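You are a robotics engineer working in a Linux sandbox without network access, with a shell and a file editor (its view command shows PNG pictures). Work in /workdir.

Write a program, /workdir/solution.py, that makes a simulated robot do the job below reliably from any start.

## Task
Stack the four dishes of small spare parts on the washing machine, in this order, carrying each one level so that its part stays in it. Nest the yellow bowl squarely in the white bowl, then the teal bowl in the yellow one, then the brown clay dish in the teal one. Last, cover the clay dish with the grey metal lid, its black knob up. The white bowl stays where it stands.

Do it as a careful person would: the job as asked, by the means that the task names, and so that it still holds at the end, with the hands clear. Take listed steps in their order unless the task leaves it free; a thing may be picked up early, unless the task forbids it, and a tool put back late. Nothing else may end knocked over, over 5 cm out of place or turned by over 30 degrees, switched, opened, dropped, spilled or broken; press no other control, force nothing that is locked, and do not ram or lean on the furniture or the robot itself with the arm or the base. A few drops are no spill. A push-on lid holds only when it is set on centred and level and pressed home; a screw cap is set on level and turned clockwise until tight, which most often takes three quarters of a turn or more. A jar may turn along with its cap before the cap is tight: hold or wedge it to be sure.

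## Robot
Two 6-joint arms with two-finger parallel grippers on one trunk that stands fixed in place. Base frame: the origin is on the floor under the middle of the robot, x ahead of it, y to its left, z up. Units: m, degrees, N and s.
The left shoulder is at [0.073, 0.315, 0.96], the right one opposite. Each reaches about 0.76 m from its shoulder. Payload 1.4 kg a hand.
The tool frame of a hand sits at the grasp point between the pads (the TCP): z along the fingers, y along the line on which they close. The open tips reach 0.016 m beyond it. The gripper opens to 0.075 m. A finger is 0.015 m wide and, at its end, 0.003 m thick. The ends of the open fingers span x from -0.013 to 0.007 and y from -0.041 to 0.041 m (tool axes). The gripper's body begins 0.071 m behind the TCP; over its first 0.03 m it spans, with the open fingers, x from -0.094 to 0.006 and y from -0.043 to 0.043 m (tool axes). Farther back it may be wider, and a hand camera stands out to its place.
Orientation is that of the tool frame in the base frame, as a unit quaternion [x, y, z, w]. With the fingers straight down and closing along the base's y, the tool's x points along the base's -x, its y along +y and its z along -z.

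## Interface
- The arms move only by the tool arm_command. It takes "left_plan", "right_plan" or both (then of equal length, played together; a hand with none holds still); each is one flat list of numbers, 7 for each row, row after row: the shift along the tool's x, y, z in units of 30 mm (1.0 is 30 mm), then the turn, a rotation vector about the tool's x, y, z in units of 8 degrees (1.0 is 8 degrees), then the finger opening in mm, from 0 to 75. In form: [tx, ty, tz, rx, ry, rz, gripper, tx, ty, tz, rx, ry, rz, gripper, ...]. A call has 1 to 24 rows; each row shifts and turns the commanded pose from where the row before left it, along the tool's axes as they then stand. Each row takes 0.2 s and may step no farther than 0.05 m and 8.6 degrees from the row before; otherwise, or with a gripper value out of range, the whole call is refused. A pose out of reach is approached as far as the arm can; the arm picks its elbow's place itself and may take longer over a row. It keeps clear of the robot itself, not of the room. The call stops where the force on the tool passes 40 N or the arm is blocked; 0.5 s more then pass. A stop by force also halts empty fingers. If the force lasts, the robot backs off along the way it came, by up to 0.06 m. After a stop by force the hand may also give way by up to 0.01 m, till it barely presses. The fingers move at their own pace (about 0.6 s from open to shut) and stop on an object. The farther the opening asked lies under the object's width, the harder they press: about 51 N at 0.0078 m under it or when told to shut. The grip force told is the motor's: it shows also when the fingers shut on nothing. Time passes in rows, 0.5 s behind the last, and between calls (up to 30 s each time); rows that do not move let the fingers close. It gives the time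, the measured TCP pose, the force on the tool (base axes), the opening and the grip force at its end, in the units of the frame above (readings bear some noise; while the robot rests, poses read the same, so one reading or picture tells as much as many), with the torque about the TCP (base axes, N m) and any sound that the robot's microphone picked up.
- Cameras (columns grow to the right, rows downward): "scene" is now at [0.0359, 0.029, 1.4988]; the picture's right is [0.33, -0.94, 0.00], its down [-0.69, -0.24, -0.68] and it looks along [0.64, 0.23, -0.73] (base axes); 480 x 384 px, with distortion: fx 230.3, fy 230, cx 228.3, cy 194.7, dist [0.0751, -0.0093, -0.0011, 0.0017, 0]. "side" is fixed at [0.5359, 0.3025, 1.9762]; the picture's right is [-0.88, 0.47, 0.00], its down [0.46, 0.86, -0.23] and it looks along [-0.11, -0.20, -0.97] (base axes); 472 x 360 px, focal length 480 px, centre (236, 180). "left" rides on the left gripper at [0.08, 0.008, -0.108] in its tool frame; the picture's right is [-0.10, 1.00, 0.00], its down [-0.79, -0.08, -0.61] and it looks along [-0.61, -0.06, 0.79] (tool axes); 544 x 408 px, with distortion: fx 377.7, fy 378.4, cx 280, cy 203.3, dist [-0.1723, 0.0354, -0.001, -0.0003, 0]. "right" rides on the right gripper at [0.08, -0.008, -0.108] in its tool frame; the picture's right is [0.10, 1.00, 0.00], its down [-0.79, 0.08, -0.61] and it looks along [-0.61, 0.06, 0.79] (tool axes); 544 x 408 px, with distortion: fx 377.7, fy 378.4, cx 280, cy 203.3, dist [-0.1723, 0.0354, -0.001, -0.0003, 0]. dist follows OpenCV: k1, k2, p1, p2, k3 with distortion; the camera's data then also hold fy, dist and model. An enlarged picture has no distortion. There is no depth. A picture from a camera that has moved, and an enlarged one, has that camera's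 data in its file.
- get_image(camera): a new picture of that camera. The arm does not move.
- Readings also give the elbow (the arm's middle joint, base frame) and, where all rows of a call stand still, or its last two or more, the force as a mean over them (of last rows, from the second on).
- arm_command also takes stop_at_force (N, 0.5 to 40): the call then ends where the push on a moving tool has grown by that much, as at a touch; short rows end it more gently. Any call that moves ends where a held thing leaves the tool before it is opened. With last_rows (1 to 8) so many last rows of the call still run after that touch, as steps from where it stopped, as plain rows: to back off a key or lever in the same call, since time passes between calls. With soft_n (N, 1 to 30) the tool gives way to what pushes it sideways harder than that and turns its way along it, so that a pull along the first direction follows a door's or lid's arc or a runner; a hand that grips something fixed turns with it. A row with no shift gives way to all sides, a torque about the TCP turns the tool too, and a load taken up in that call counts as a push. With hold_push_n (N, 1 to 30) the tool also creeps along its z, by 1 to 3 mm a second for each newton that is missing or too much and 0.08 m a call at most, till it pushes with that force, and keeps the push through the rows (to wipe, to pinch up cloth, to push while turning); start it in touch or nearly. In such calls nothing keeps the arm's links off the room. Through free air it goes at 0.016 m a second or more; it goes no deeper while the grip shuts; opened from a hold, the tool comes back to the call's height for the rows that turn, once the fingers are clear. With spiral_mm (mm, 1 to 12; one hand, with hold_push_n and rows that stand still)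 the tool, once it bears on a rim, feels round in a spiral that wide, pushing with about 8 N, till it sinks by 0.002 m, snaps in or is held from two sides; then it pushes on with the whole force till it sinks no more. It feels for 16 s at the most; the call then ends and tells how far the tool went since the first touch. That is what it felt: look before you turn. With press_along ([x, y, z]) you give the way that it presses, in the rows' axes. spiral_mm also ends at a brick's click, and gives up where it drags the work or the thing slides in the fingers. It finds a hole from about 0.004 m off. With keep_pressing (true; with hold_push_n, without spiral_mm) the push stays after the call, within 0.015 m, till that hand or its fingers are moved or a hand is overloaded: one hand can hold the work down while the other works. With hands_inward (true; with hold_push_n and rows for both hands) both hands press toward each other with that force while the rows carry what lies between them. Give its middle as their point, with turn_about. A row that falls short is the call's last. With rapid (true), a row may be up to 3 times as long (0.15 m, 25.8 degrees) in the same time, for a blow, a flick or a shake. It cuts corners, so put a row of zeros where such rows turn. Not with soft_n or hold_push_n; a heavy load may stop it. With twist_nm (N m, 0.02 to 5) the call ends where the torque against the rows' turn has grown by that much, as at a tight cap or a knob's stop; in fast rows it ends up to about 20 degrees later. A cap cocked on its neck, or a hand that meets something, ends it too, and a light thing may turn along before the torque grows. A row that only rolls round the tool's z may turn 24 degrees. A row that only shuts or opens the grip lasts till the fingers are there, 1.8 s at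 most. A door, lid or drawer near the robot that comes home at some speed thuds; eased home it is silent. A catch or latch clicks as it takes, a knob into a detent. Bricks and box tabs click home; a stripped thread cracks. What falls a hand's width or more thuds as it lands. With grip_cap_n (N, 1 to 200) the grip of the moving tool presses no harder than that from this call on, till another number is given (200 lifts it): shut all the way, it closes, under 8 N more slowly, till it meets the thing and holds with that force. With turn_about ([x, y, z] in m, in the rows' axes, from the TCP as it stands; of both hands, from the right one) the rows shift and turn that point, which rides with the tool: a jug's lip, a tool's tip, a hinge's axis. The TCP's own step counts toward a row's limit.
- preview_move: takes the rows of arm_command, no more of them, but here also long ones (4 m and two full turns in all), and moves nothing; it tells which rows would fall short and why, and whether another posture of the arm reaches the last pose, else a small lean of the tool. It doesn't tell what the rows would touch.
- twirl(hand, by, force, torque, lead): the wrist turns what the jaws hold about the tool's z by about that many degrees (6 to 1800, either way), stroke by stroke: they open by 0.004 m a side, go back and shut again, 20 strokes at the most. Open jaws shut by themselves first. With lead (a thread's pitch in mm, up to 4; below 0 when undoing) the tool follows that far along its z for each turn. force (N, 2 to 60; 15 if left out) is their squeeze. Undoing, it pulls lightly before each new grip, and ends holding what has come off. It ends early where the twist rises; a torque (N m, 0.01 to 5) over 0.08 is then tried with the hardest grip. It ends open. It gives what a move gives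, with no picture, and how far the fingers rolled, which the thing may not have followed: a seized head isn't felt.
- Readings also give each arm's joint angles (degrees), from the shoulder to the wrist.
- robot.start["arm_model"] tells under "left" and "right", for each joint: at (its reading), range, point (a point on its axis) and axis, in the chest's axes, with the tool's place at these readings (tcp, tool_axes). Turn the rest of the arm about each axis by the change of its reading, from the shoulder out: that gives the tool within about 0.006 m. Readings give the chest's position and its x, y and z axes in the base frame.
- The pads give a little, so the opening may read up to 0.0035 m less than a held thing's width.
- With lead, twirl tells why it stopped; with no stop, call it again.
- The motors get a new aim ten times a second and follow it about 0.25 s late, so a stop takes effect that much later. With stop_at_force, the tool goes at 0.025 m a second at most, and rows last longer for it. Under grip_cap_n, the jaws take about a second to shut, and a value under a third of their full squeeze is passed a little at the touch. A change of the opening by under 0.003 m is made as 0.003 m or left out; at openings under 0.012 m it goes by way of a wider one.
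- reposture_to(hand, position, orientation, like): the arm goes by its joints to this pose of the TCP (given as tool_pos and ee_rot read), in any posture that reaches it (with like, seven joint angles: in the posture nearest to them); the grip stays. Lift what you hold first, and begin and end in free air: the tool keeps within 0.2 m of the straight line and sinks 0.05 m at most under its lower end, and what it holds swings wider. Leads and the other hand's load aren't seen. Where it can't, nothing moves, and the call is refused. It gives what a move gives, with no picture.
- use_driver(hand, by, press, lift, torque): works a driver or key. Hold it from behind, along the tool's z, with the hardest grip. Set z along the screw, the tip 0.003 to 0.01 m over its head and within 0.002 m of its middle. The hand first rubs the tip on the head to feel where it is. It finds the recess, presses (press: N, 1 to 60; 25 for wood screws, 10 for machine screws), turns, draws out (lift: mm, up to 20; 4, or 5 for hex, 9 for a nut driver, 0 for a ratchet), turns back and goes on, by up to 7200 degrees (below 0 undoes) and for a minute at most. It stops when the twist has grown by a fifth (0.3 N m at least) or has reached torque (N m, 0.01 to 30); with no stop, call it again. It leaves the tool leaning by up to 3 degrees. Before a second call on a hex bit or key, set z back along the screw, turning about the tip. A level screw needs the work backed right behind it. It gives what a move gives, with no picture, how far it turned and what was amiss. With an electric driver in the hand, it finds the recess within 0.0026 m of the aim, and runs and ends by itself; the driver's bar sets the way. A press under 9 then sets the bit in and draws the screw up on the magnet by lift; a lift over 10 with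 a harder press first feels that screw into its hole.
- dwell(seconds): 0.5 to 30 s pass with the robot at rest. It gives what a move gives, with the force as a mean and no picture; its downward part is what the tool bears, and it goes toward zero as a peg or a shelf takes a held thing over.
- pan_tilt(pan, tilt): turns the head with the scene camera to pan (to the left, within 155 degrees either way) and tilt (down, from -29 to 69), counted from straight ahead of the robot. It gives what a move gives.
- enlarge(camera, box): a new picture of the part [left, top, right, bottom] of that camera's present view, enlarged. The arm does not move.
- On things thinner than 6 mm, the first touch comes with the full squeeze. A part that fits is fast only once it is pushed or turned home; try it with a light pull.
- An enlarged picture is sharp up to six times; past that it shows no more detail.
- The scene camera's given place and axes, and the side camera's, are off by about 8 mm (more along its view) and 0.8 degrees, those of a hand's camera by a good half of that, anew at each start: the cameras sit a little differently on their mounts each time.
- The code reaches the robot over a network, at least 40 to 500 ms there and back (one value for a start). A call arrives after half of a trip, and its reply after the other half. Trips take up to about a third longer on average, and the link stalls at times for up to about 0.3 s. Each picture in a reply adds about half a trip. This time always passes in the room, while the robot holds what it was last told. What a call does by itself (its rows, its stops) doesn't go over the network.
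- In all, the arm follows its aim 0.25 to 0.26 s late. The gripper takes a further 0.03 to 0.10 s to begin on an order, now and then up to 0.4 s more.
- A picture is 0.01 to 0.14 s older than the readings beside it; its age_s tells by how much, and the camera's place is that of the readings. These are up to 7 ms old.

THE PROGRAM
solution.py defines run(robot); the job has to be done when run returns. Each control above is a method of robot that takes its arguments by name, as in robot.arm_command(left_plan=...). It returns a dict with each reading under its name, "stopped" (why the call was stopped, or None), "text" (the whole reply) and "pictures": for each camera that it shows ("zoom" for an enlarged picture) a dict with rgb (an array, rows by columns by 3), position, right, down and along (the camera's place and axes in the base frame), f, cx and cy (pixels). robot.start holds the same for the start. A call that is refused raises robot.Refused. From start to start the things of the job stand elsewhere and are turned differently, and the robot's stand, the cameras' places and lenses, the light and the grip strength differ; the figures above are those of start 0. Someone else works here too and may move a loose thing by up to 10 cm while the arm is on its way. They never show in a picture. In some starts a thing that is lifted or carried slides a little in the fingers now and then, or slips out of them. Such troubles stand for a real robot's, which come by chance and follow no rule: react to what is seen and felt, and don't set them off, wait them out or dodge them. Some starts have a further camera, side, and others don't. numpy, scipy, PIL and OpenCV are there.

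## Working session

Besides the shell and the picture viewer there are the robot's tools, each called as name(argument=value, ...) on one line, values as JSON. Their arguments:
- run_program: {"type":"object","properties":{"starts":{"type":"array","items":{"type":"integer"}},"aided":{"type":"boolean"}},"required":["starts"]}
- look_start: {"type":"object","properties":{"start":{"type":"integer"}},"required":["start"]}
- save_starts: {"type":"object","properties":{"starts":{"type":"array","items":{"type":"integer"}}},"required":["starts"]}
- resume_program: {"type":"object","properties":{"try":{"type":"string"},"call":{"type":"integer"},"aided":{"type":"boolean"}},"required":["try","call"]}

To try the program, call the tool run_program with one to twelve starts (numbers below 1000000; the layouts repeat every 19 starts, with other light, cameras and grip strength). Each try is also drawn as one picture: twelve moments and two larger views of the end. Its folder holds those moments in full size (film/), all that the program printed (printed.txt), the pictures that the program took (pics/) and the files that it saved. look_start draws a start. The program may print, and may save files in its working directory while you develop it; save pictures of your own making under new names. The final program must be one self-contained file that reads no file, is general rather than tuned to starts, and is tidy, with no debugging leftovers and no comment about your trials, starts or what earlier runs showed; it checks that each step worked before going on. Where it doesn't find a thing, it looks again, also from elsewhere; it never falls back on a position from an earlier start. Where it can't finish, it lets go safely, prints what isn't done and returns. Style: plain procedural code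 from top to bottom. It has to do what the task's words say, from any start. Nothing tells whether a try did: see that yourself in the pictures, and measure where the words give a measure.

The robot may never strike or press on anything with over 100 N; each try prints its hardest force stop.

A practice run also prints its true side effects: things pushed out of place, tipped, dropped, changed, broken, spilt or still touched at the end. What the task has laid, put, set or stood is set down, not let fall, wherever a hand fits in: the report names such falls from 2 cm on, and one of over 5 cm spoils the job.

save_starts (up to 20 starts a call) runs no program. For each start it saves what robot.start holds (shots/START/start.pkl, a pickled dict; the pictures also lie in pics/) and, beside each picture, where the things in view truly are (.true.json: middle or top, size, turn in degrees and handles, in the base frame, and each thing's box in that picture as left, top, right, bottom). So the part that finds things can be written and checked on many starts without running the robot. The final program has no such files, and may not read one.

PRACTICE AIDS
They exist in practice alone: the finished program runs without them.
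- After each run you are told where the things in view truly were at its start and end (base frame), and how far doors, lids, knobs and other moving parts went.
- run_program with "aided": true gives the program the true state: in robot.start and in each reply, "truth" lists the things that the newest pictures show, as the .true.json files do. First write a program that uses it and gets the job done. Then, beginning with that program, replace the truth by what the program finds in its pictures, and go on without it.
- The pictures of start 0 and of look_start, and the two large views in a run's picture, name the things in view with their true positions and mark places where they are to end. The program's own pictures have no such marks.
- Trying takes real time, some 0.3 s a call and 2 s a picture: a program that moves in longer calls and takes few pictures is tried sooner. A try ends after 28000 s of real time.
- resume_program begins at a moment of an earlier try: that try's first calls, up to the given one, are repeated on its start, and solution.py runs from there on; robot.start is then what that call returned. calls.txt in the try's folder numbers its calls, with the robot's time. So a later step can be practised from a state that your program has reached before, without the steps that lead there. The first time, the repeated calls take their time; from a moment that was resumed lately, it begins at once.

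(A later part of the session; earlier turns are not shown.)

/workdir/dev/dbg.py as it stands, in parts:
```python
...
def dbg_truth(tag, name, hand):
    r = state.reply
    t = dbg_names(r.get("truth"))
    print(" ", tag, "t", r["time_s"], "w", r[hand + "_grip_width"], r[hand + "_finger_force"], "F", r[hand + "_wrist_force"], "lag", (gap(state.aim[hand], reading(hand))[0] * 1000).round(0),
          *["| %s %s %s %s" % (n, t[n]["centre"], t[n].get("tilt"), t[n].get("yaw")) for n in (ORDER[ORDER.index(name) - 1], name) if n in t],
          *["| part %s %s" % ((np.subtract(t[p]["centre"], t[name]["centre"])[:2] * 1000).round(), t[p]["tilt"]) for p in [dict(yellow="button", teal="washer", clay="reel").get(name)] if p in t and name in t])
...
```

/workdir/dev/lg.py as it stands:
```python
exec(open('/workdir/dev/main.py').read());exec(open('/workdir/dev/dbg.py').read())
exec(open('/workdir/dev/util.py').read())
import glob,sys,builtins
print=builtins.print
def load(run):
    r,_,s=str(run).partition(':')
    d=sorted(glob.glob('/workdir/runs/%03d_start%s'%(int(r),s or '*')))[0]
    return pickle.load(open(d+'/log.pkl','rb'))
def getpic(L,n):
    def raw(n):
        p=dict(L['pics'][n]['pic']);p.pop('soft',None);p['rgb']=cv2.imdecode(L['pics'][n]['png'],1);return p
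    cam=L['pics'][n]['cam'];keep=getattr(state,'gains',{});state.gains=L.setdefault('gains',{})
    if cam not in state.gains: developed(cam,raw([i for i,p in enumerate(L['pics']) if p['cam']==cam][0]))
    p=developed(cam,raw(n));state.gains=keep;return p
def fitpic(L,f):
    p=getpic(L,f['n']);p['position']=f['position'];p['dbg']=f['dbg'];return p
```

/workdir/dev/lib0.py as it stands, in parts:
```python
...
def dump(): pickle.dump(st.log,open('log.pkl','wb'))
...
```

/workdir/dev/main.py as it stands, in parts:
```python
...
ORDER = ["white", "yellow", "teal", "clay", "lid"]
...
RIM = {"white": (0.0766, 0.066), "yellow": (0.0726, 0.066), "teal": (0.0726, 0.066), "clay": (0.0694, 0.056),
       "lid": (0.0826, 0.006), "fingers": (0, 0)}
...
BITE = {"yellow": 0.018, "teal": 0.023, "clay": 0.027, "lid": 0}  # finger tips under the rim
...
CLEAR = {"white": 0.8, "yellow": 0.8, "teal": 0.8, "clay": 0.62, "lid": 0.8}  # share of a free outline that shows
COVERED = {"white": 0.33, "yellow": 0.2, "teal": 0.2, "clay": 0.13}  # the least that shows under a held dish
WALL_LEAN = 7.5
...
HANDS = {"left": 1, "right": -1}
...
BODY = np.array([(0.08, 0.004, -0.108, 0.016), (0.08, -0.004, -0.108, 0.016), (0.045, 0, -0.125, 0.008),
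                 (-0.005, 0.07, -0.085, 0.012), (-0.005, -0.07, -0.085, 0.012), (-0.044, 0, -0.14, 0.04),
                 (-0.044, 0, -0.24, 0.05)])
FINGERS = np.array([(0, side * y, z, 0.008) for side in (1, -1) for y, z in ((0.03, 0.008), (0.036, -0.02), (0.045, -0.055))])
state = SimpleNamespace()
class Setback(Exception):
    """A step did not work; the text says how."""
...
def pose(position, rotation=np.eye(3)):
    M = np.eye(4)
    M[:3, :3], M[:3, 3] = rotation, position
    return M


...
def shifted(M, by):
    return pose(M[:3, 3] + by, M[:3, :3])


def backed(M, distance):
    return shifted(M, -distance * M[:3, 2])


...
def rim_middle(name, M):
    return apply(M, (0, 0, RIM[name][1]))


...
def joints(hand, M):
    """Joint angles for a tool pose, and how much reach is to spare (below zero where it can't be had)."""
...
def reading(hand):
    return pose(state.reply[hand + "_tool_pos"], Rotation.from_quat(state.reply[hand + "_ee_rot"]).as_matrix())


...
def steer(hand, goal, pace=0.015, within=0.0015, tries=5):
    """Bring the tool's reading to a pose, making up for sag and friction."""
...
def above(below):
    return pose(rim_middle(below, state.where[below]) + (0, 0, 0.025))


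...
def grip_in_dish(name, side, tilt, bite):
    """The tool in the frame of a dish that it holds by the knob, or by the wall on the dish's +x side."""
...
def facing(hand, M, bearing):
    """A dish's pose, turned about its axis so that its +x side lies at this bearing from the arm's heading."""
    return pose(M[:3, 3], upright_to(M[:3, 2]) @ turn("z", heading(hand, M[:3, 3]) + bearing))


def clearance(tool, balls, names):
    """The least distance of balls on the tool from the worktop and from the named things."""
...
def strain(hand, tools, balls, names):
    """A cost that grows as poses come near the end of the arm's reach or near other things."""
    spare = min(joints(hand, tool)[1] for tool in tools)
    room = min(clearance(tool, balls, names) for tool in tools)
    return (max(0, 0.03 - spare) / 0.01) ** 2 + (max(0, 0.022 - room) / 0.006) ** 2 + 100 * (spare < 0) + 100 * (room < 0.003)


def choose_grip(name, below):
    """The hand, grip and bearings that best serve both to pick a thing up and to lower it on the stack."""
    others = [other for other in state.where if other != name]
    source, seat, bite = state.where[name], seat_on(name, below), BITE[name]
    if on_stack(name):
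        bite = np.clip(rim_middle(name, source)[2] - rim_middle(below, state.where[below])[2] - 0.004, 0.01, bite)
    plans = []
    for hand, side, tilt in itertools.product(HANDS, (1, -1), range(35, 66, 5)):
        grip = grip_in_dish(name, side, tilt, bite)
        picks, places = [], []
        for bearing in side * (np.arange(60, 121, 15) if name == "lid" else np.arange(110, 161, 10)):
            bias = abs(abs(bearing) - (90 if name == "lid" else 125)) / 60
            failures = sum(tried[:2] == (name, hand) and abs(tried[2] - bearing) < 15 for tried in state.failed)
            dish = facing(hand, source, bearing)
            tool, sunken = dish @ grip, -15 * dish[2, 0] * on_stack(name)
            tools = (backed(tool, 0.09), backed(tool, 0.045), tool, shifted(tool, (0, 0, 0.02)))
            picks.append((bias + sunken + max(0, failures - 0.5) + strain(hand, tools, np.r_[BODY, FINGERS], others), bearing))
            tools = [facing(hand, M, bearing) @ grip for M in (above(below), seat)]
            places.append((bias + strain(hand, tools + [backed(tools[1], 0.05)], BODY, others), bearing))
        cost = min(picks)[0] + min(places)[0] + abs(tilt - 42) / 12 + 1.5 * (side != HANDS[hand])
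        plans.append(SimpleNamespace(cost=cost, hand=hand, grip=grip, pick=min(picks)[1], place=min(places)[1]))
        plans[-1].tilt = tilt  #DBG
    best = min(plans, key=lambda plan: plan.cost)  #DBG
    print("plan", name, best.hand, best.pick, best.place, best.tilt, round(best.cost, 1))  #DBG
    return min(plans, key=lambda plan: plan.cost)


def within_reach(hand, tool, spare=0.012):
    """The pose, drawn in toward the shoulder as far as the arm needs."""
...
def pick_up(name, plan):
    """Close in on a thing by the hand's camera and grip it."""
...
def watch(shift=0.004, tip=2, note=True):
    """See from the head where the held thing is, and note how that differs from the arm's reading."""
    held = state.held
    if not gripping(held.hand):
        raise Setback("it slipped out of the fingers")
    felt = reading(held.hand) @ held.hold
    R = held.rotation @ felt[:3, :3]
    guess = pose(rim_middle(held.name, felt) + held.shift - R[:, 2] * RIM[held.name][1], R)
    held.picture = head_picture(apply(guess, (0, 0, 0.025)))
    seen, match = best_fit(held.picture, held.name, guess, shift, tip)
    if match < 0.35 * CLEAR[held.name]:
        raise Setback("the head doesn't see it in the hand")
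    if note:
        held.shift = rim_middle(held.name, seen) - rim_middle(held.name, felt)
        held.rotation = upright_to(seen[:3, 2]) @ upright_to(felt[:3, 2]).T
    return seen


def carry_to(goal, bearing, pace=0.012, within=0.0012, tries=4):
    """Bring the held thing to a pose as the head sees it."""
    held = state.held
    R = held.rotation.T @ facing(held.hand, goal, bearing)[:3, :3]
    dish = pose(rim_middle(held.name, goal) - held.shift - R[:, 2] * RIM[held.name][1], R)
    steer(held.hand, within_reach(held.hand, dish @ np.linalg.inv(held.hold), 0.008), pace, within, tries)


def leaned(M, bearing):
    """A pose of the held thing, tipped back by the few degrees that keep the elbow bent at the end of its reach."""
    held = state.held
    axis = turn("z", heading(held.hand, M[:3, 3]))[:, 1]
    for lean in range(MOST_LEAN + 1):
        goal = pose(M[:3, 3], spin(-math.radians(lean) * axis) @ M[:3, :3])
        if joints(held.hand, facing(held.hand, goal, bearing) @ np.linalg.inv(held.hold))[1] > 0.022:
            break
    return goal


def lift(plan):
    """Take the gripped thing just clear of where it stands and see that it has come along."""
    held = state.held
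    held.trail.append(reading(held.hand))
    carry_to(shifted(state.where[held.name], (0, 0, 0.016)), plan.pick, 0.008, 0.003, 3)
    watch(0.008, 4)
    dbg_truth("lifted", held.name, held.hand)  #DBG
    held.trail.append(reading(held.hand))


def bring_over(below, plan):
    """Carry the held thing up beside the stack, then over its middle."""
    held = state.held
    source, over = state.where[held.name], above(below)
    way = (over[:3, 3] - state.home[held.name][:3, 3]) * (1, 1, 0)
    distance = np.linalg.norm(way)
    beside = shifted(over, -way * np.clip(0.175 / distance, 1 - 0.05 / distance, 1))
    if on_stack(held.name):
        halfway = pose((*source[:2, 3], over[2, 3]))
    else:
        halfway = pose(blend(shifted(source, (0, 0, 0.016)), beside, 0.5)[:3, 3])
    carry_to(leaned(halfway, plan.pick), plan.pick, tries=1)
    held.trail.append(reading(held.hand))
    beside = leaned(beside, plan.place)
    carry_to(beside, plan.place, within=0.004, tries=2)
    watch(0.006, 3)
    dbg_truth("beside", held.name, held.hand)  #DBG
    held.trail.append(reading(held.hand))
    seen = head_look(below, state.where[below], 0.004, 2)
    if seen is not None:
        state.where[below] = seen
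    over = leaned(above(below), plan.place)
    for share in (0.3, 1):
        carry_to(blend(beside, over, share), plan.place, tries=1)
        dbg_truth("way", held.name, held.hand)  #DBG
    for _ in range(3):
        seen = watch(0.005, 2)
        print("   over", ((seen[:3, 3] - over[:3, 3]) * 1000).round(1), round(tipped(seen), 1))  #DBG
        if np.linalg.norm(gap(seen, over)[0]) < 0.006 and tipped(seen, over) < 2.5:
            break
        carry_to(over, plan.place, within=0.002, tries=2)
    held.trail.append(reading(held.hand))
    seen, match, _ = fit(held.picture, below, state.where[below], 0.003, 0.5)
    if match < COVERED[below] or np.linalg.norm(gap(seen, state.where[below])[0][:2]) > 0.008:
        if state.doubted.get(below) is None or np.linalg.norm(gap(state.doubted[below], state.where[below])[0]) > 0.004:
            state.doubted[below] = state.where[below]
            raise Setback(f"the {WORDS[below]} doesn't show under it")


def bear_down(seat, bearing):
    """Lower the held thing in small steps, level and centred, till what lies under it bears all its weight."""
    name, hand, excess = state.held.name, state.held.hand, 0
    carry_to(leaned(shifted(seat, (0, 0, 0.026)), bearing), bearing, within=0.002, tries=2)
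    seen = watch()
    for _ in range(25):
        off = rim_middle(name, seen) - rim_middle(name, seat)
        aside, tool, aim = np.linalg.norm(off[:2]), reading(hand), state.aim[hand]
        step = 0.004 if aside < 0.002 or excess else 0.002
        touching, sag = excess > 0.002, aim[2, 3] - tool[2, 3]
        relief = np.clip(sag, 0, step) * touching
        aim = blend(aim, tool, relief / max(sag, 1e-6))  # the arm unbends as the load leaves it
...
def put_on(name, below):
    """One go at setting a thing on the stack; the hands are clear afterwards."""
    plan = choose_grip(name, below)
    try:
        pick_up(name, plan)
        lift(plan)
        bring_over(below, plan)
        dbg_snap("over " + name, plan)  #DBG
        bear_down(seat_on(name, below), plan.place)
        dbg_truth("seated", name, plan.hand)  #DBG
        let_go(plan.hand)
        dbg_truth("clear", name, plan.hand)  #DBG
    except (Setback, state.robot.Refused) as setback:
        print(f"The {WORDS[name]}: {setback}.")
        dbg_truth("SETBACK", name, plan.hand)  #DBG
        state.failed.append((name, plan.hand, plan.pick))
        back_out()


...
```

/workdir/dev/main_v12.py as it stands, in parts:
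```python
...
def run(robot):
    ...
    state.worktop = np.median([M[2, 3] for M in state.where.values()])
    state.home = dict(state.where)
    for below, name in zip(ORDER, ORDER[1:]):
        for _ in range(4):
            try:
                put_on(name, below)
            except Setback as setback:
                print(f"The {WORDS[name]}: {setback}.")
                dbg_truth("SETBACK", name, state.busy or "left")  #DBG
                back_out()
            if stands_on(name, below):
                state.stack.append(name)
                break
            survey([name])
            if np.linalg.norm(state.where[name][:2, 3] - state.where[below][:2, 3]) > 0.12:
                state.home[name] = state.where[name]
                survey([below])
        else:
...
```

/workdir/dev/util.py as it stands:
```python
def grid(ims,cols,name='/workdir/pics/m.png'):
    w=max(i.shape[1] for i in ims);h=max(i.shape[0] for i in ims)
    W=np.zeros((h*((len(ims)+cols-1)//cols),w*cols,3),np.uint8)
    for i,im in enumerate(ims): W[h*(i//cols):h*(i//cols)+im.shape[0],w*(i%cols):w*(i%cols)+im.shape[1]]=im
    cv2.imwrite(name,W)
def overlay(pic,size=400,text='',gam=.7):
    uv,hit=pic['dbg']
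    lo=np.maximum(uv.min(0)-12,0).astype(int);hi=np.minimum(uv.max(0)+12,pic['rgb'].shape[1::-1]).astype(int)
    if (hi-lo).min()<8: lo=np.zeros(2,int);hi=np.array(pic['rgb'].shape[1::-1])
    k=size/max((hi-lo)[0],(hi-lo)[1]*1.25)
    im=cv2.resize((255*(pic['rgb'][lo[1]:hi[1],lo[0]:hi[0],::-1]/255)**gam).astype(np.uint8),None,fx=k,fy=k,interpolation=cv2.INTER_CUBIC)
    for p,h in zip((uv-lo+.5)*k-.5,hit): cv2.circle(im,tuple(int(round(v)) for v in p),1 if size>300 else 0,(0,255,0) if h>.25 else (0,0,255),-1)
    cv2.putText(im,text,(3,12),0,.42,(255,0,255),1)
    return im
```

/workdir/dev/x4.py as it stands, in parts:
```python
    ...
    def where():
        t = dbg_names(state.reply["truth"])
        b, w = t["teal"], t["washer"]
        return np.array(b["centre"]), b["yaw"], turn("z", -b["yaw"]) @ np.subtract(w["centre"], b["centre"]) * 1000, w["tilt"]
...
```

```bash
cd /workdir && cat > dev/t16.py <<'E'
exec(open('/workdir/dev/lg.py').read())
import collections
np.set_printoptions(precision=1,suppress=True,linewidth=220,floatmode='fixed')
R=collections.defaultdict(list)
for d in sorted(sum([glob.glob('/workdir/runs/%03d_*'%int(r)) for r in (18,19,24,25)],[])):
    M=pickle.load(open(d+'/log.pkl','rb'))['moves']
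    for a,b in zip(M,M[1:]):
        if a['hand']!=b['hand'] or abs(a['width']-b['width'])>.002 or not .04<a['width']<.05: continue
        da=(b['aim']-a['aim'])[:3,3]*1000;dr=(b['read']-a['read'])[:3,3]*1000
        if not 2<np.linalg.norm(da)<40: continue
        sp=joints(a['hand'],b['read'])[1]*1000
        R[int(np.digitize(sp,[6,10,15,22,35]))].append((np.linalg.norm(da),(dr-da)[2],np.linalg.norm((dr-da)[:2]),da[2],dr[2]))
        if '025_start55' in d and 200<b['t']<220:
            h=a['hand'];print(b['t'],'aim',da,'got',dr,'dq aim',joints(h,b['aim'])[0]-joints(h,a['aim'])[0],'sent',joints(h,b['sent'])[0]-joints(h,a['sent'])[0],'got',joints(h,b['read'])[0]-joints(h,a['read'])[0])
for k,v in sorted(R.items()):
    v=np.array(v);print(['<6','6-10','10-15','15-22','22-35','>35'][k],len(v),'step %.1f'%v[:,0].mean(),'z err rms %.1f'%np.sqrt((v[:,1]**2).mean()),'xy err %.1f'%v[:,2].mean(),'gain %.2f'%((v[:,3]@v[:,4])/(v[:,3]@v[:,3])))
E
python3 dev/t16.py
```

```text
200.1 aim [-2.2 -0.7 -3.1] got [ -4.2  -1.9 -12.5] dq aim [-0.0 -1.1  2.5 -1.0  0.0 -0.1] sent [-0.0 -2.3  3.4 -1.5  0.1 -0.2] got [-0.0  0.1  1.4  0.6 -0.0 -0.0]
201.4 aim [2.0 1.2 9.4] got [1.7 1.1 6.8] dq aim [ 0.0 -1.0  0.9 -1.4  0.1 -0.1] sent [ 0.0 -1.0  0.9 -1.4  0.1 -0.2] got [ 0.0 -1.6  2.6 -2.6  0.0 -0.0]
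202.8 aim [0.3 0.1 2.6] got [ 3.6  1.1 19.2] dq aim [-0.0  0.6 -1.7  1.2  0.0 -0.1] sent [-0.0  1.8 -2.6  1.8  0.1 -0.1] got [-0.0  0.2 -3.6  1.5  0.2 -0.0]
204.9 aim [ -0.7  -1.7 -16.3] got [ -3.1  -1.6 -22.2] dq aim [-0.1  2.3 -2.1  1.8 -0.2 -0.0] sent [-0.2  2.4 -2.1  1.8 -0.2 -0.0] got [-0.0  2.6 -2.0  2.6 -0.2 -0.1]
206.4 aim [ 2.4 -0.1  5.9] got [ 3.8 -0.1 13.6] dq aim [-0.1 -0.5  0.4 -1.0  0.1  0.1] sent [-0.2 -1.6  1.0 -1.6  0.1  0.1] got [-0.1 -0.8 -0.2 -0.9 -0.0  0.1]
207.8 aim [-1.4 -0.0 -7.7] got [ -5.8  -1.0 -36.6] dq aim [ 0.0  0.5  0.2  0.1  0.1 -0.0] sent [ 0.0  1.6  0.3  0.3  0.1 -0.1] got [ 0.1  1.5  3.1 -1.0  0.1 -0.0]
209.5 aim [ 4.4  1.0 28.9] got [ 5.3 -0.7 36.4] dq aim [-0.0  0.2 -5.2  2.3 -0.0 -0.0] sent [-0.0  0.1 -6.0  2.7 -0.1 -0.0] got [-0.2 -0.5 -5.6  3.1  0.1 -0.2]
211.6 aim [-0.9  1.7 -7.5] got [ -5.6   1.8 -17.1] dq aim [ 0.2 -1.0  3.6 -2.4 -0.2  0.2] sent [ 0.3 -2.2  4.5 -3.0 -0.3  0.2] got [ 0.3 -1.6  6.1 -2.9 -0.2  0.2]
213.6 aim [-1.5  1.4  6.5] got [-2.8 -0.5 -0.5] dq aim [ 0.1 -3.4  6.1 -4.1  0.0 -0.0] sent [ 0.2 -3.4  6.1 -4.1  0.1 -0.1] got [ 0.0 -2.6  5.4 -3.1 -0.0 -0.1]
<6 9 step 10.0 z err rms 12.7 xy err 2.6 gain 1.49
6-10 1 step 6.8 z err rms 7.0 xy err 2.3 gain -0.08
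15-22 29 step 4.3 z err rms 3.8 xy err 1.2 gain 1.16
22-35 40 step 6.4 z err rms 4.6 xy err 1.4 gain 1.14
>35 171 step 4.6 z err rms 2.6 xy err 1.2 gain 0.94
```

```bash
cd /workdir && cat > dev/t17.py <<'E'
exec(open('/workdir/dev/lg.py').read())
import json
state.worktop=.85;state.failed=[]
def layouts():
    out={}
    for d in sorted(glob.glob('/workdir/runs/01[89]_*')+glob.glob('/workdir/runs/02[45]_*')):
        s=int(d.split('start')[1])%19
        if s in out: continue
        L=pickle.load(open(d+'/log.pkl','rb'));w={}
        for p in L['pics'][:12]:
            for n in ORDER:
                if n in p['truth'] and n not in w: w[n]=(*p['truth'][n]['centre'][:2],.85)
        out[s]=w
    return out
try: LAY=pickle.load(open('/workdir/dev/layouts.pkl','rb'))
except Exception: LAY=layouts();pickle.dump(LAY,open('/workdir/dev/layouts.pkl','wb'))
def best(name,hand,short):
    others=[o for o in state.where if o!=name];res=[]
    for side,tilt in itertools.product((1,-1),range(35,66,5)):
        g=pose((-short/5,side*short,0))@grip_in_dish(name,side,tilt,BITE[name])
        for b in side*np.arange(90,161,10):
            t=facing(hand,state.where[name],b)@g;ts=(backed(t,.09),backed(t,.045),t,shifted(t,(0,0,.02)))
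            res.append((round(strain(hand,ts,np.r_[BODY,FINGERS],others)+abs(tilt-42)/12+abs(abs(b)-125)/60+1.5*(side!=HANDS[hand]),1),int(b),tilt,round(min(joints(hand,x)[1] for x in ts)*1000),round(min(clearance(x,np.r_[BODY,FINGERS],others) for x in ts)*1000)))
    return '%5.1f b%4d t%d spare %2d room %2d'%min(res)
if __name__=='__main__':
  for s,w in sorted(LAY.items()):
    if w['teal'][0]<.69: continue
    state.where={k:pose(v) for k,v in w.items()};state.where['yellow']=shifted(state.where['white'],(0,0,.017))
    print(s,w['teal'][:2],w['lid'][:2],' | '.join(best('teal','right',k) for k in (0,.014,.022)))
E
python3 dev/t17.py
```

```text
2 (0.707, -0.09) (0.502, -0.136)   1.5 b-110 t55 spare 27 room 20 |   1.2 b-120 t50 spare 25 room 19 |   1.0 b-130 t50 spare 25 room 28
9 (0.736, -0.09) (0.486, -0.113)   3.4 b-120 t60 spare 19 room 17 |   2.4 b-110 t60 spare 28 room 17 |   2.1 b-120 t55 spare 21 room 26
11 (0.73, -0.13) (0.55, -0.15)   4.2 b-110 t55 spare 17 room 16 |   2.9 b-100 t55 spare 20 room 18 |   2.1 b-100 t55 spare 28 room 17
14 (0.73, -0.074) (0.534, -0.071)   5.1 b-110 t60 spare 17 room 14 |   3.3 b-100 t60 spare 21 room 17 |   2.4 b-110 t55 spare 21 room 20
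16 (0.724, -0.14) (0.514, -0.186)   1.4 b-130 t55 spare 25 room 22 |   1.2 b-130 t55 spare 33 room 21 |   0.8 b-120 t50 spare 28 room 22
17 (0.73, -0.061) (0.55, -0.081)   8.6 b 130 t60 spare 11 room 13 |   5.9 b-100 t60 spare 17 room 13 |   4.6 b 130 t60 spare 24 room 16
```

```bash
cd /workdir && python3 - <<'E'
s=open('dev/main.py').read()
def rep(a,b):
    global s
    assert s.count(a)==1,(s.count(a),a)
    s=s.replace(a,b)
rep('''COVERED = {"white": 0.33, "yellow": 0.2, "teal": 0.2, "clay": 0.13}''','''COVERED = {"white": 0.3, "yellow": 0.13, "teal": 0.2, "clay": 0.13}''')
rep('''    if match < 0.35 * CLEAR[held.name]:''','''    if match < 0.25 * CLEAR[held.name]:''')
rep('''    """The hand, grip and bearings that best serve both to pick a thing up and to lower it on the stack."""
''','''    """The hand, grip and bearings that best serve both to pick a thing up and to lower it on the stack.

    A dish at the end of the reach may be gripped a little short: the closing fingers then draw it in.
    """
''')
rep('''    for hand, side, tilt in itertools.product(HANDS, (1, -1), range(35, 66, 5)):
        grip = grip_in_dish(name, side, tilt, bite)
        picks, places = [], []
        for bearing in side * (np.arange(60, 121, 15) if name == "lid" else np.arange(110, 161, 10)):''','''    for hand, side, tilt, short in itertools.product(HANDS, (1, -1), range(35, 66, 5), (0,) if name == "lid" else (0, 0.014)):
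        grip = grip_in_dish(name, side, tilt, bite)
        catch = shifted(grip, (-0.3 * short, side * short, 0))
        picks, places = [], []
        for bearing in side * (np.arange(60, 121, 15) if name == "lid" else np.arange(100, 161, 10)):''')
rep('''            tool, sunken = dish @ grip, -15''','''            tool, sunken = dish @ catch, -15''')
rep('''abs(tilt - 42) / 12 + 1.5 * (side != HANDS[hand])
        plans.append(SimpleNamespace(cost=cost, hand=hand, grip=grip, pick=min(picks)[1], place=min(places)[1]))
        plans[-1].tilt = tilt  #DBG
    best = min(plans, key=lambda plan: plan.cost)  #DBG
    print("plan", name, best.hand, best.pick, best.place, best.tilt, round(best.cost, 1))  #DBG
    return min(plans, key=lambda plan: plan.cost)
''','''abs(tilt - 42) / 12 + 1.5 * (side != HANDS[hand]) + 2.5 * (short > 0)
        plans.append(SimpleNamespace(cost=cost, hand=hand, grip=catch, pick=min(picks)[1], place=min(places)[1]))
        plans[-1].tilt = tilt + (short > 0)  #DBG
    best = min(plans, key=lambda plan: plan.cost)
    print("plan", name, best.hand, best.pick, best.place, best.tilt, round(best.cost, 1))  #DBG
    if best.cost > 100:
        raise Setback("no hand can reach it there")
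    return best
''')
rep('''def carry_to(goal, bearing, pace=0.012, within=0.0012, tries=4):
    """Bring the held thing to a pose as the head sees it."""
    held = state.held
    R = held.rotation.T @ facing(held.hand, goal, bearing)[:3, :3]
    dish = pose(rim_middle(held.name, goal) - held.shift - R[:, 2] * RIM[held.name][1], R)
    steer(held.hand, within_reach(held.hand, dish @ np.linalg.inv(held.hold), 0.008), pace, within, tries)
''','''def tool_for(goal, bearing):
    """The tool's reading at which the head would see the held thing at this pose."""
    held = state.held
    R = held.rotation.T @ facing(held.hand, goal, bearing)[:3, :3]
    return pose(rim_middle(held.name, goal) - held.shift - R[:, 2] * RIM[held.name][1], R) @ np.linalg.inv(held.hold)


def carry_to(goal, bearing, pace=0.012, within=0.002, tries=2, spare=0.008):
    """Bring the held thing to a pose, or as near to it as leaves this much reach to spare."""
    hand = state.held.hand
    steer(hand, within_reach(hand, tool_for(goal, bearing), spare), pace, within, tries)
''')
rep('''        if joints(held.hand, facing(held.hand, goal, bearing) @ np.linalg.inv(held.hold))[1] > 0.022:''','''        if joints(held.hand, tool_for(goal, bearing))[1] > 0.022:''')
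rep('''plan.pick, 0.008, 0.003, 3)
    watch''','''plan.pick, 0.008, 0.003, 3, spare=0.018)
    watch''')
a=s.index('    """Carry the held thing up beside the stack');b=s.index('    dbg_truth("beside"')
s=s[:a]+'''    """Raise the held thing over its own place, look at the stack from there, then carry it over the stack's middle."""
    held = state.held
    source, home = (pose((*M[:2, 3], above(below)[2, 3])) for M in (state.where[held.name], state.home[held.name]))
    carry_to(source, plan.pick, tries=1, spare=0.025)
    held.trail.append(reading(held.hand))
    carry_to(home, plan.place, within=0.004, spare=0.025)
    beside = pose(watch(0.006, 3)[:3, 3])
'''+s[b:]
rep('''    over = leaned(above(below), plan.place)
    for share''','''    over, beside[2, 3] = leaned(above(below), plan.place), above(below)[2, 3]
    for share''')
rep('''        carry_to(over, plan.place, within=0.002, tries=2)''','''        carry_to(over, plan.place)''')
rep('''bearing), bearing, within=0.002, tries=2)''','''bearing), bearing)''')
rep('''    plan = choose_grip(name, below)
    try:
        pick_up(name, plan)''','''    try:
        plan = choose_grip(name, below)
        state.tried.append((name, plan.hand, plan.pick))
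        pick_up(name, plan)''')
rep('''        dbg_truth("SETBACK", name, plan.hand)  #DBG
        state.failed.append((name, plan.hand, plan.pick))
''','''        dbg_truth("SETBACK", name, state.busy or "left")  #DBG
''')
s=s.replace('state.failed','state.tried').replace('failures = sum(tried','goes = sum(tried').replace('max(0, failures - 0.5)','max(0, goes - 0.5)')
open('dev/main.py','w').write(s)
E
sed -n '/^def bring_over/,/^def bear_down/p' dev/main.py; python3 dev/seat2.py clay 7 25:52 25:56 25:51 24:47 | cut -c1-200
```

```text
def bring_over(below, plan):
    """Raise the held thing over its own place, look at the stack from there, then carry it over the stack's middle."""
    held = state.held
    source, home = (pose((*M[:2, 3], above(below)[2, 3])) for M in (state.where[held.name], state.home[held.name]))
    carry_to(source, plan.pick, tries=1, spare=0.025)
    held.trail.append(reading(held.hand))
    carry_to(home, plan.place, within=0.004, spare=0.025)
    beside = pose(watch(0.006, 3)[:3, 3])
    dbg_truth("beside", held.name, held.hand)  #DBG
    held.trail.append(reading(held.hand))
    seen = head_look(below, state.where[below], 0.004, 2)
    if seen is not None:
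        state.where[below] = seen
    over, beside[2, 3] = leaned(above(below), plan.place), above(below)[2, 3]
    for share in (0.3, 1):
        carry_to(blend(beside, over, share), plan.place, tries=1)
        dbg_truth("way", held.name, held.hand)  #DBG
    for _ in range(3):
        seen = watch(0.005, 2)
        print("   over", ((seen[:3, 3] - over[:3, 3]) * 1000).round(1), round(tipped(seen), 1))  #DBG
        if np.linalg.norm(gap(seen, over)[0]) < 0.006 and tipped(seen, over) < 2.5:
            break
        carry_to(over, plan.place)
    held.trail.append(reading(held.hand))
    seen, match, _ = fit(held.picture, below, state.where[below], 0.003, 0.5)
    if match < COVERED[below] or np.linalg.norm(gap(seen, state.where[below])[0][:2]) > 0.008:
        if state.doubted.get(below) is None or np.linalg.norm(gap(state.doubted[below], state.where[below])[0]) > 0.004:
            state.doubted[below] = state.where[below]
            raise Setback(f"the {WORDS[below]} doesn't show under it")


def bear_down(seat, bearing):
25:52
  224.5 sag 18 z 987.6 w 4.4 rel [ 2  0 37] tilt 1 0 low [614 116 930] [ 1.8 -0.2 7.1] [-0.9 0.4] sunk 0.3 excess 9.2
  225.9 sag 15 z 986.9 w 4.4 rel [ 1  0 36] tilt 2 1 low [615 116 930] [ 2.3 -0.3 6.6] [-1. 0.4] sunk 0.6 excess 12.6
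  227.4 sag 12 z 985.8 w 4.4 rel [ 2 -1 36] tilt 2 1 low [615 116 930] [ 2.5 -1. 5.9] [-1.4 0.6] sunk 0.8 excess 15.8
  228.8 sag 8 z 985.4 w 4.4 rel [ 2 -1 36] tilt 2 1 low [615 116 930] [ 2.7 -1. 5.7] [-1.4 0.7] sunk 0.3 excess 19.5
  230.2 sag 5 z 985.0 w 4.4 rel [ 2 -1 35] tilt 2 1 low [615 116 930] [ 2.8 -1. 5.6] [-1.4 0.7] sunk 0.3 excess 23.2
  231.7 sag 1 z 984.6 w 4.4 rel [ 2 -1 35] tilt 2 1 low [615 116 930] [ 3. -1.2 5.2] [-1.6 0.8] sunk 0.4 excess 26.9
  233.1 sag 1 z 984.4 w 4.4 rel [ 2 -1 35] tilt 2 2 low [615 116 930] 
  235.2 sag 1 z 984.7 w 15.4 rel [ 4  0 33] tilt 9 0 low [613 117 930] 
  236.3 sag 3 z 993.1 w 15.4 rel [ 4 -1 33] tilt 9 0 low [613 117 930] 
  237.3 sag 1 z 995.1 w 24.4 rel [ 4 -1 33] tilt 9 0 low [613 117 930] 
  239.6 sag 3 z 1024.9 w 24.4 rel [ 4 -1 33] tilt 9 0 low [613 117 930] 
25:52
  308.4 sag 20 z 992.3 w 10.2 rel [ 3  1 37] tilt 1 0 low [611 117 923] [2.2 0.5 1.9] [-1. 0.3] sunk 0.3 excess 7.4
  309.8 sag 16 z 991.9 w 10.2 rel [ 3  1 37] tilt 1 0 low [611 117 923] [2.1 0.5 2. ] [-1. 0.3] sunk 0.1 excess 11.2
  311.3 sag 12 z 991.9 w 10.2 rel [ 3  1 37] tilt 1 0 low [611 117 923] [2.3 0.5 1.8] [-1. 0.3] sunk 0.1 excess 15.1
  312.7 sag 9 z 991.2 w 10.2 rel [ 3  1 37] tilt 1 0 low [611 117 923] [1.9 0.5 2. ] [-1.1 0.4] sunk 0.2 excess 18.9
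  314.1 sag 5 z 991.0 w 10.0 rel [ 3  1 36] tilt 2 1 low [611 117 923] [1.9 0.4 1.7] [-1.3 0.4] sunk 0.3 excess 22.6
  315.5 sag 2 z 990.6 w 10.0 rel [ 3  1 36] tilt 2 1 low [611 117 923] [1.7 0.4 1.7] [-1.4 0.5] sunk 0.1 excess 26.5
  317.0 sag 1 z 990.6 w 10.0 rel [ 3  1 36] tilt 2 1 low [611 117 923] 
  318.4 sag 1 z 990.5 w 21.2 rel [ 4  1 33] tilt 7 0 low [611 117 923] 
  319.5 sag 2 z 998.8 w 21.2 rel [ 4  1 33] tilt 7 0 low [611 117 923] 
  320.6 sag 2 z 998.7 w 30.0 rel [ 4  1 33] tilt 7 0 low [611 117 923] 
  322.6 sag -1 z 1023.3 w 30.0 rel [ 4  1 33] tilt 7 0 low [611 117 923] 
25:56
  275.5 sag 21 z 983.8 w 4.2 rel [ 1  0 37] tilt 1 0 low [511  87 928] [-0.3 -0.1 1.9] [-0.2 -0.1] sunk 2.4 excess 1.6
  276.7 sag 18 z 982.5 w 4.2 rel [ 2 -1 37] tilt 1 1 low [512  87 928] [ 1. -0.8 1.9] [-0.9 0.4] sunk 0.5 excess 5.1
  278.1 sag 14 z 982.0 w 4.2 rel [ 2 -1 37] tilt 2 1 low [512  87 928] [ 1.1 -0.5 1.7] [-0.9 0.6] sunk 0.3 excess 8.8
  279.3 sag 10 z 982.0 w 4.2 rel [ 2 -1 37] tilt 2 1 low [512  87 928] [ 0.9 -0.5 1.8] [-1. 0.6] sunk -0.1 excess 12.8
  280.5 sag 7 z 981.7 w 4.2 rel [ 2 -1 37] tilt 2 1 low [512  87 928] [ 0.9 -0.5 1.7] [-1. 0.5] sunk 0.3 excess 16.5
  281.7 sag 3 z 981.4 w 4.2 rel [ 2 -1 37] tilt 2 1 low [512  87 928] [ 0.9 -0.5 1.7] [-1. 0.5] sunk 0.1 excess 20.4
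  282.9 sag 1 z 981.3 w 4.2 rel [ 2 -1 36] tilt 2 1 low [512  87 928] 
  284.3 sag 1 z 981.1 w 15.2 rel [ 3 -1 34] tilt 6 0 low [512  87 928] 
  285.2 sag 4 z 989.2 w 15.2 rel [ 3 -1 34] tilt 6 0 low [512  87 928] 
  286.2 sag 2 z 991.0 w 24.3 rel [ 3 -1 34] tilt 6 0 low [512  87 928] 
  288.4 sag 2 z 1028.9 w 24.3 rel [ 3 -1 34] tilt 6 0 low [512  87 928] 
25:51
  277.9 sag 19 z 980.1 w 4.3 rel [ 1  0 37] tilt 0 1 low [484  50 933] [-0.3 -0.3 7.9] [-0.2 0. ] sunk 3.1 excess 0.0
  280.0 sag 16 z 978.9 w 4.3 rel [ 2 -1 37] tilt 1 1 low [484  50 933] [ 0.5 -0.8 7.6] [-0.5 0.4] sunk 0.6 excess 3.4
  282.1 sag 12 z 978.5 w 4.3 rel [ 2 -1 37] tilt 1 1 low [484  50 933] [ 0.4 -0.7 7.6] [-0.4 0.5] sunk 0.3 excess 7.1
  284.2 sag 9 z 977.9 w 4.3 rel [ 2 -1 37] tilt 1 1 low [484  50 933] [ 0.3 -0.6 7.6] [-0.5 0.6] sunk 0.3 excess 10.8
  286.3 sag 5 z 977.8 w 4.3 rel [ 2 -1 37] tilt 1 1 low [484  50 933] [ 0.2 -0.6 7.5] [-0.5 0.6] sunk 0.1 excess 14.7
  288.5 sag 1 z 977.4 w 4.3 rel [ 2 -1 36] tilt 1 1 low [484  50 933] [ 0.4 -0.6 7.4] [-0.6 0.6] sunk 0.4 excess 18.3
  290.6 sag 1 z 977.3 w 4.3 rel [ 2 -1 36] tilt 1 1 low [484  50 933] 
  292.1 sag 2 z 976.8 w 15.4 rel [ 3  0 34] tilt 5 1 low [484  50 933] 
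  293.4 sag 3 z 986.9 w 15.4 rel [ 3  0 34] tilt 5 1 low [484  50 933] 
  294.8 sag 2 z 988.0 w 24.4 rel [ 3  0 34] tilt 5 1 low [484  50 933] 
  297.3 sag 2 z 1027.8 w 24.4 rel [ 3  0 34] tilt 5 1 low [484  50 933] 
24:47
  268.8 sag 22 z 981.6 w 5.5 rel [ 2 -1 37] tilt 1 1 low [616 100 923] [2.5 0.1 5. ] [-1. 0.5] sunk 0.3 excess 3.7
  270.6 sag 18 z 981.6 w 5.5 rel [ 2 -1 37] tilt 1 1 low [616 100 923] [2.5 0.1 5. ] [-1. 0.5] sunk 0.0 excess 7.6
  272.5 sag 14 z 981.3 w 5.5 rel [ 2 -1 37] tilt 1 1 low [616 100 923] [2.5 0. 5. ] [-1. 0.6] sunk 0.1 excess 11.5
  274.3 sag 11 z 981.1 w 5.5 rel [ 3 -1 37] tilt 2 1 low [616 100 923] [2.7 0. 4.9] [-1.1 0.6] sunk 0.1 excess 15.4
  276.2 sag 7 z 980.8 w 5.5 rel [ 3 -1 37] tilt 2 1 low [616 100 923] [3. 0. 4.6] [-1.2 0.6] sunk 0.3 excess 19.1
  278.0 sag 3 z 981.0 w 5.5 rel [ 2  0 37] tilt 1 1 low [616 100 923] [2.7 1.2 4.6] [-0.6 0.1] sunk 0.3 excess 22.8
  279.9 sag 1 z 980.9 w 5.5 rel [ 2  0 37] tilt 1 1 low [616 100 923] 
  281.5 sag -0 z 982.2 w 16.6 rel [ 3  1 34] tilt 6 1 low [616 100 923] 
  282.7 sag 7 z 985.8 w 16.6 rel [ 3  1 34] tilt 6 1 low [616 100 923] 
  283.9 sag 6 z 986.0 w 25.7 rel [ 3  1 34] tilt 6 1 low [616 100 923] 
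  286.3 sag 3 z 1021.8 w 25.7 rel [ 3  1 34] tilt 6 1 low [616 100 923] 
```

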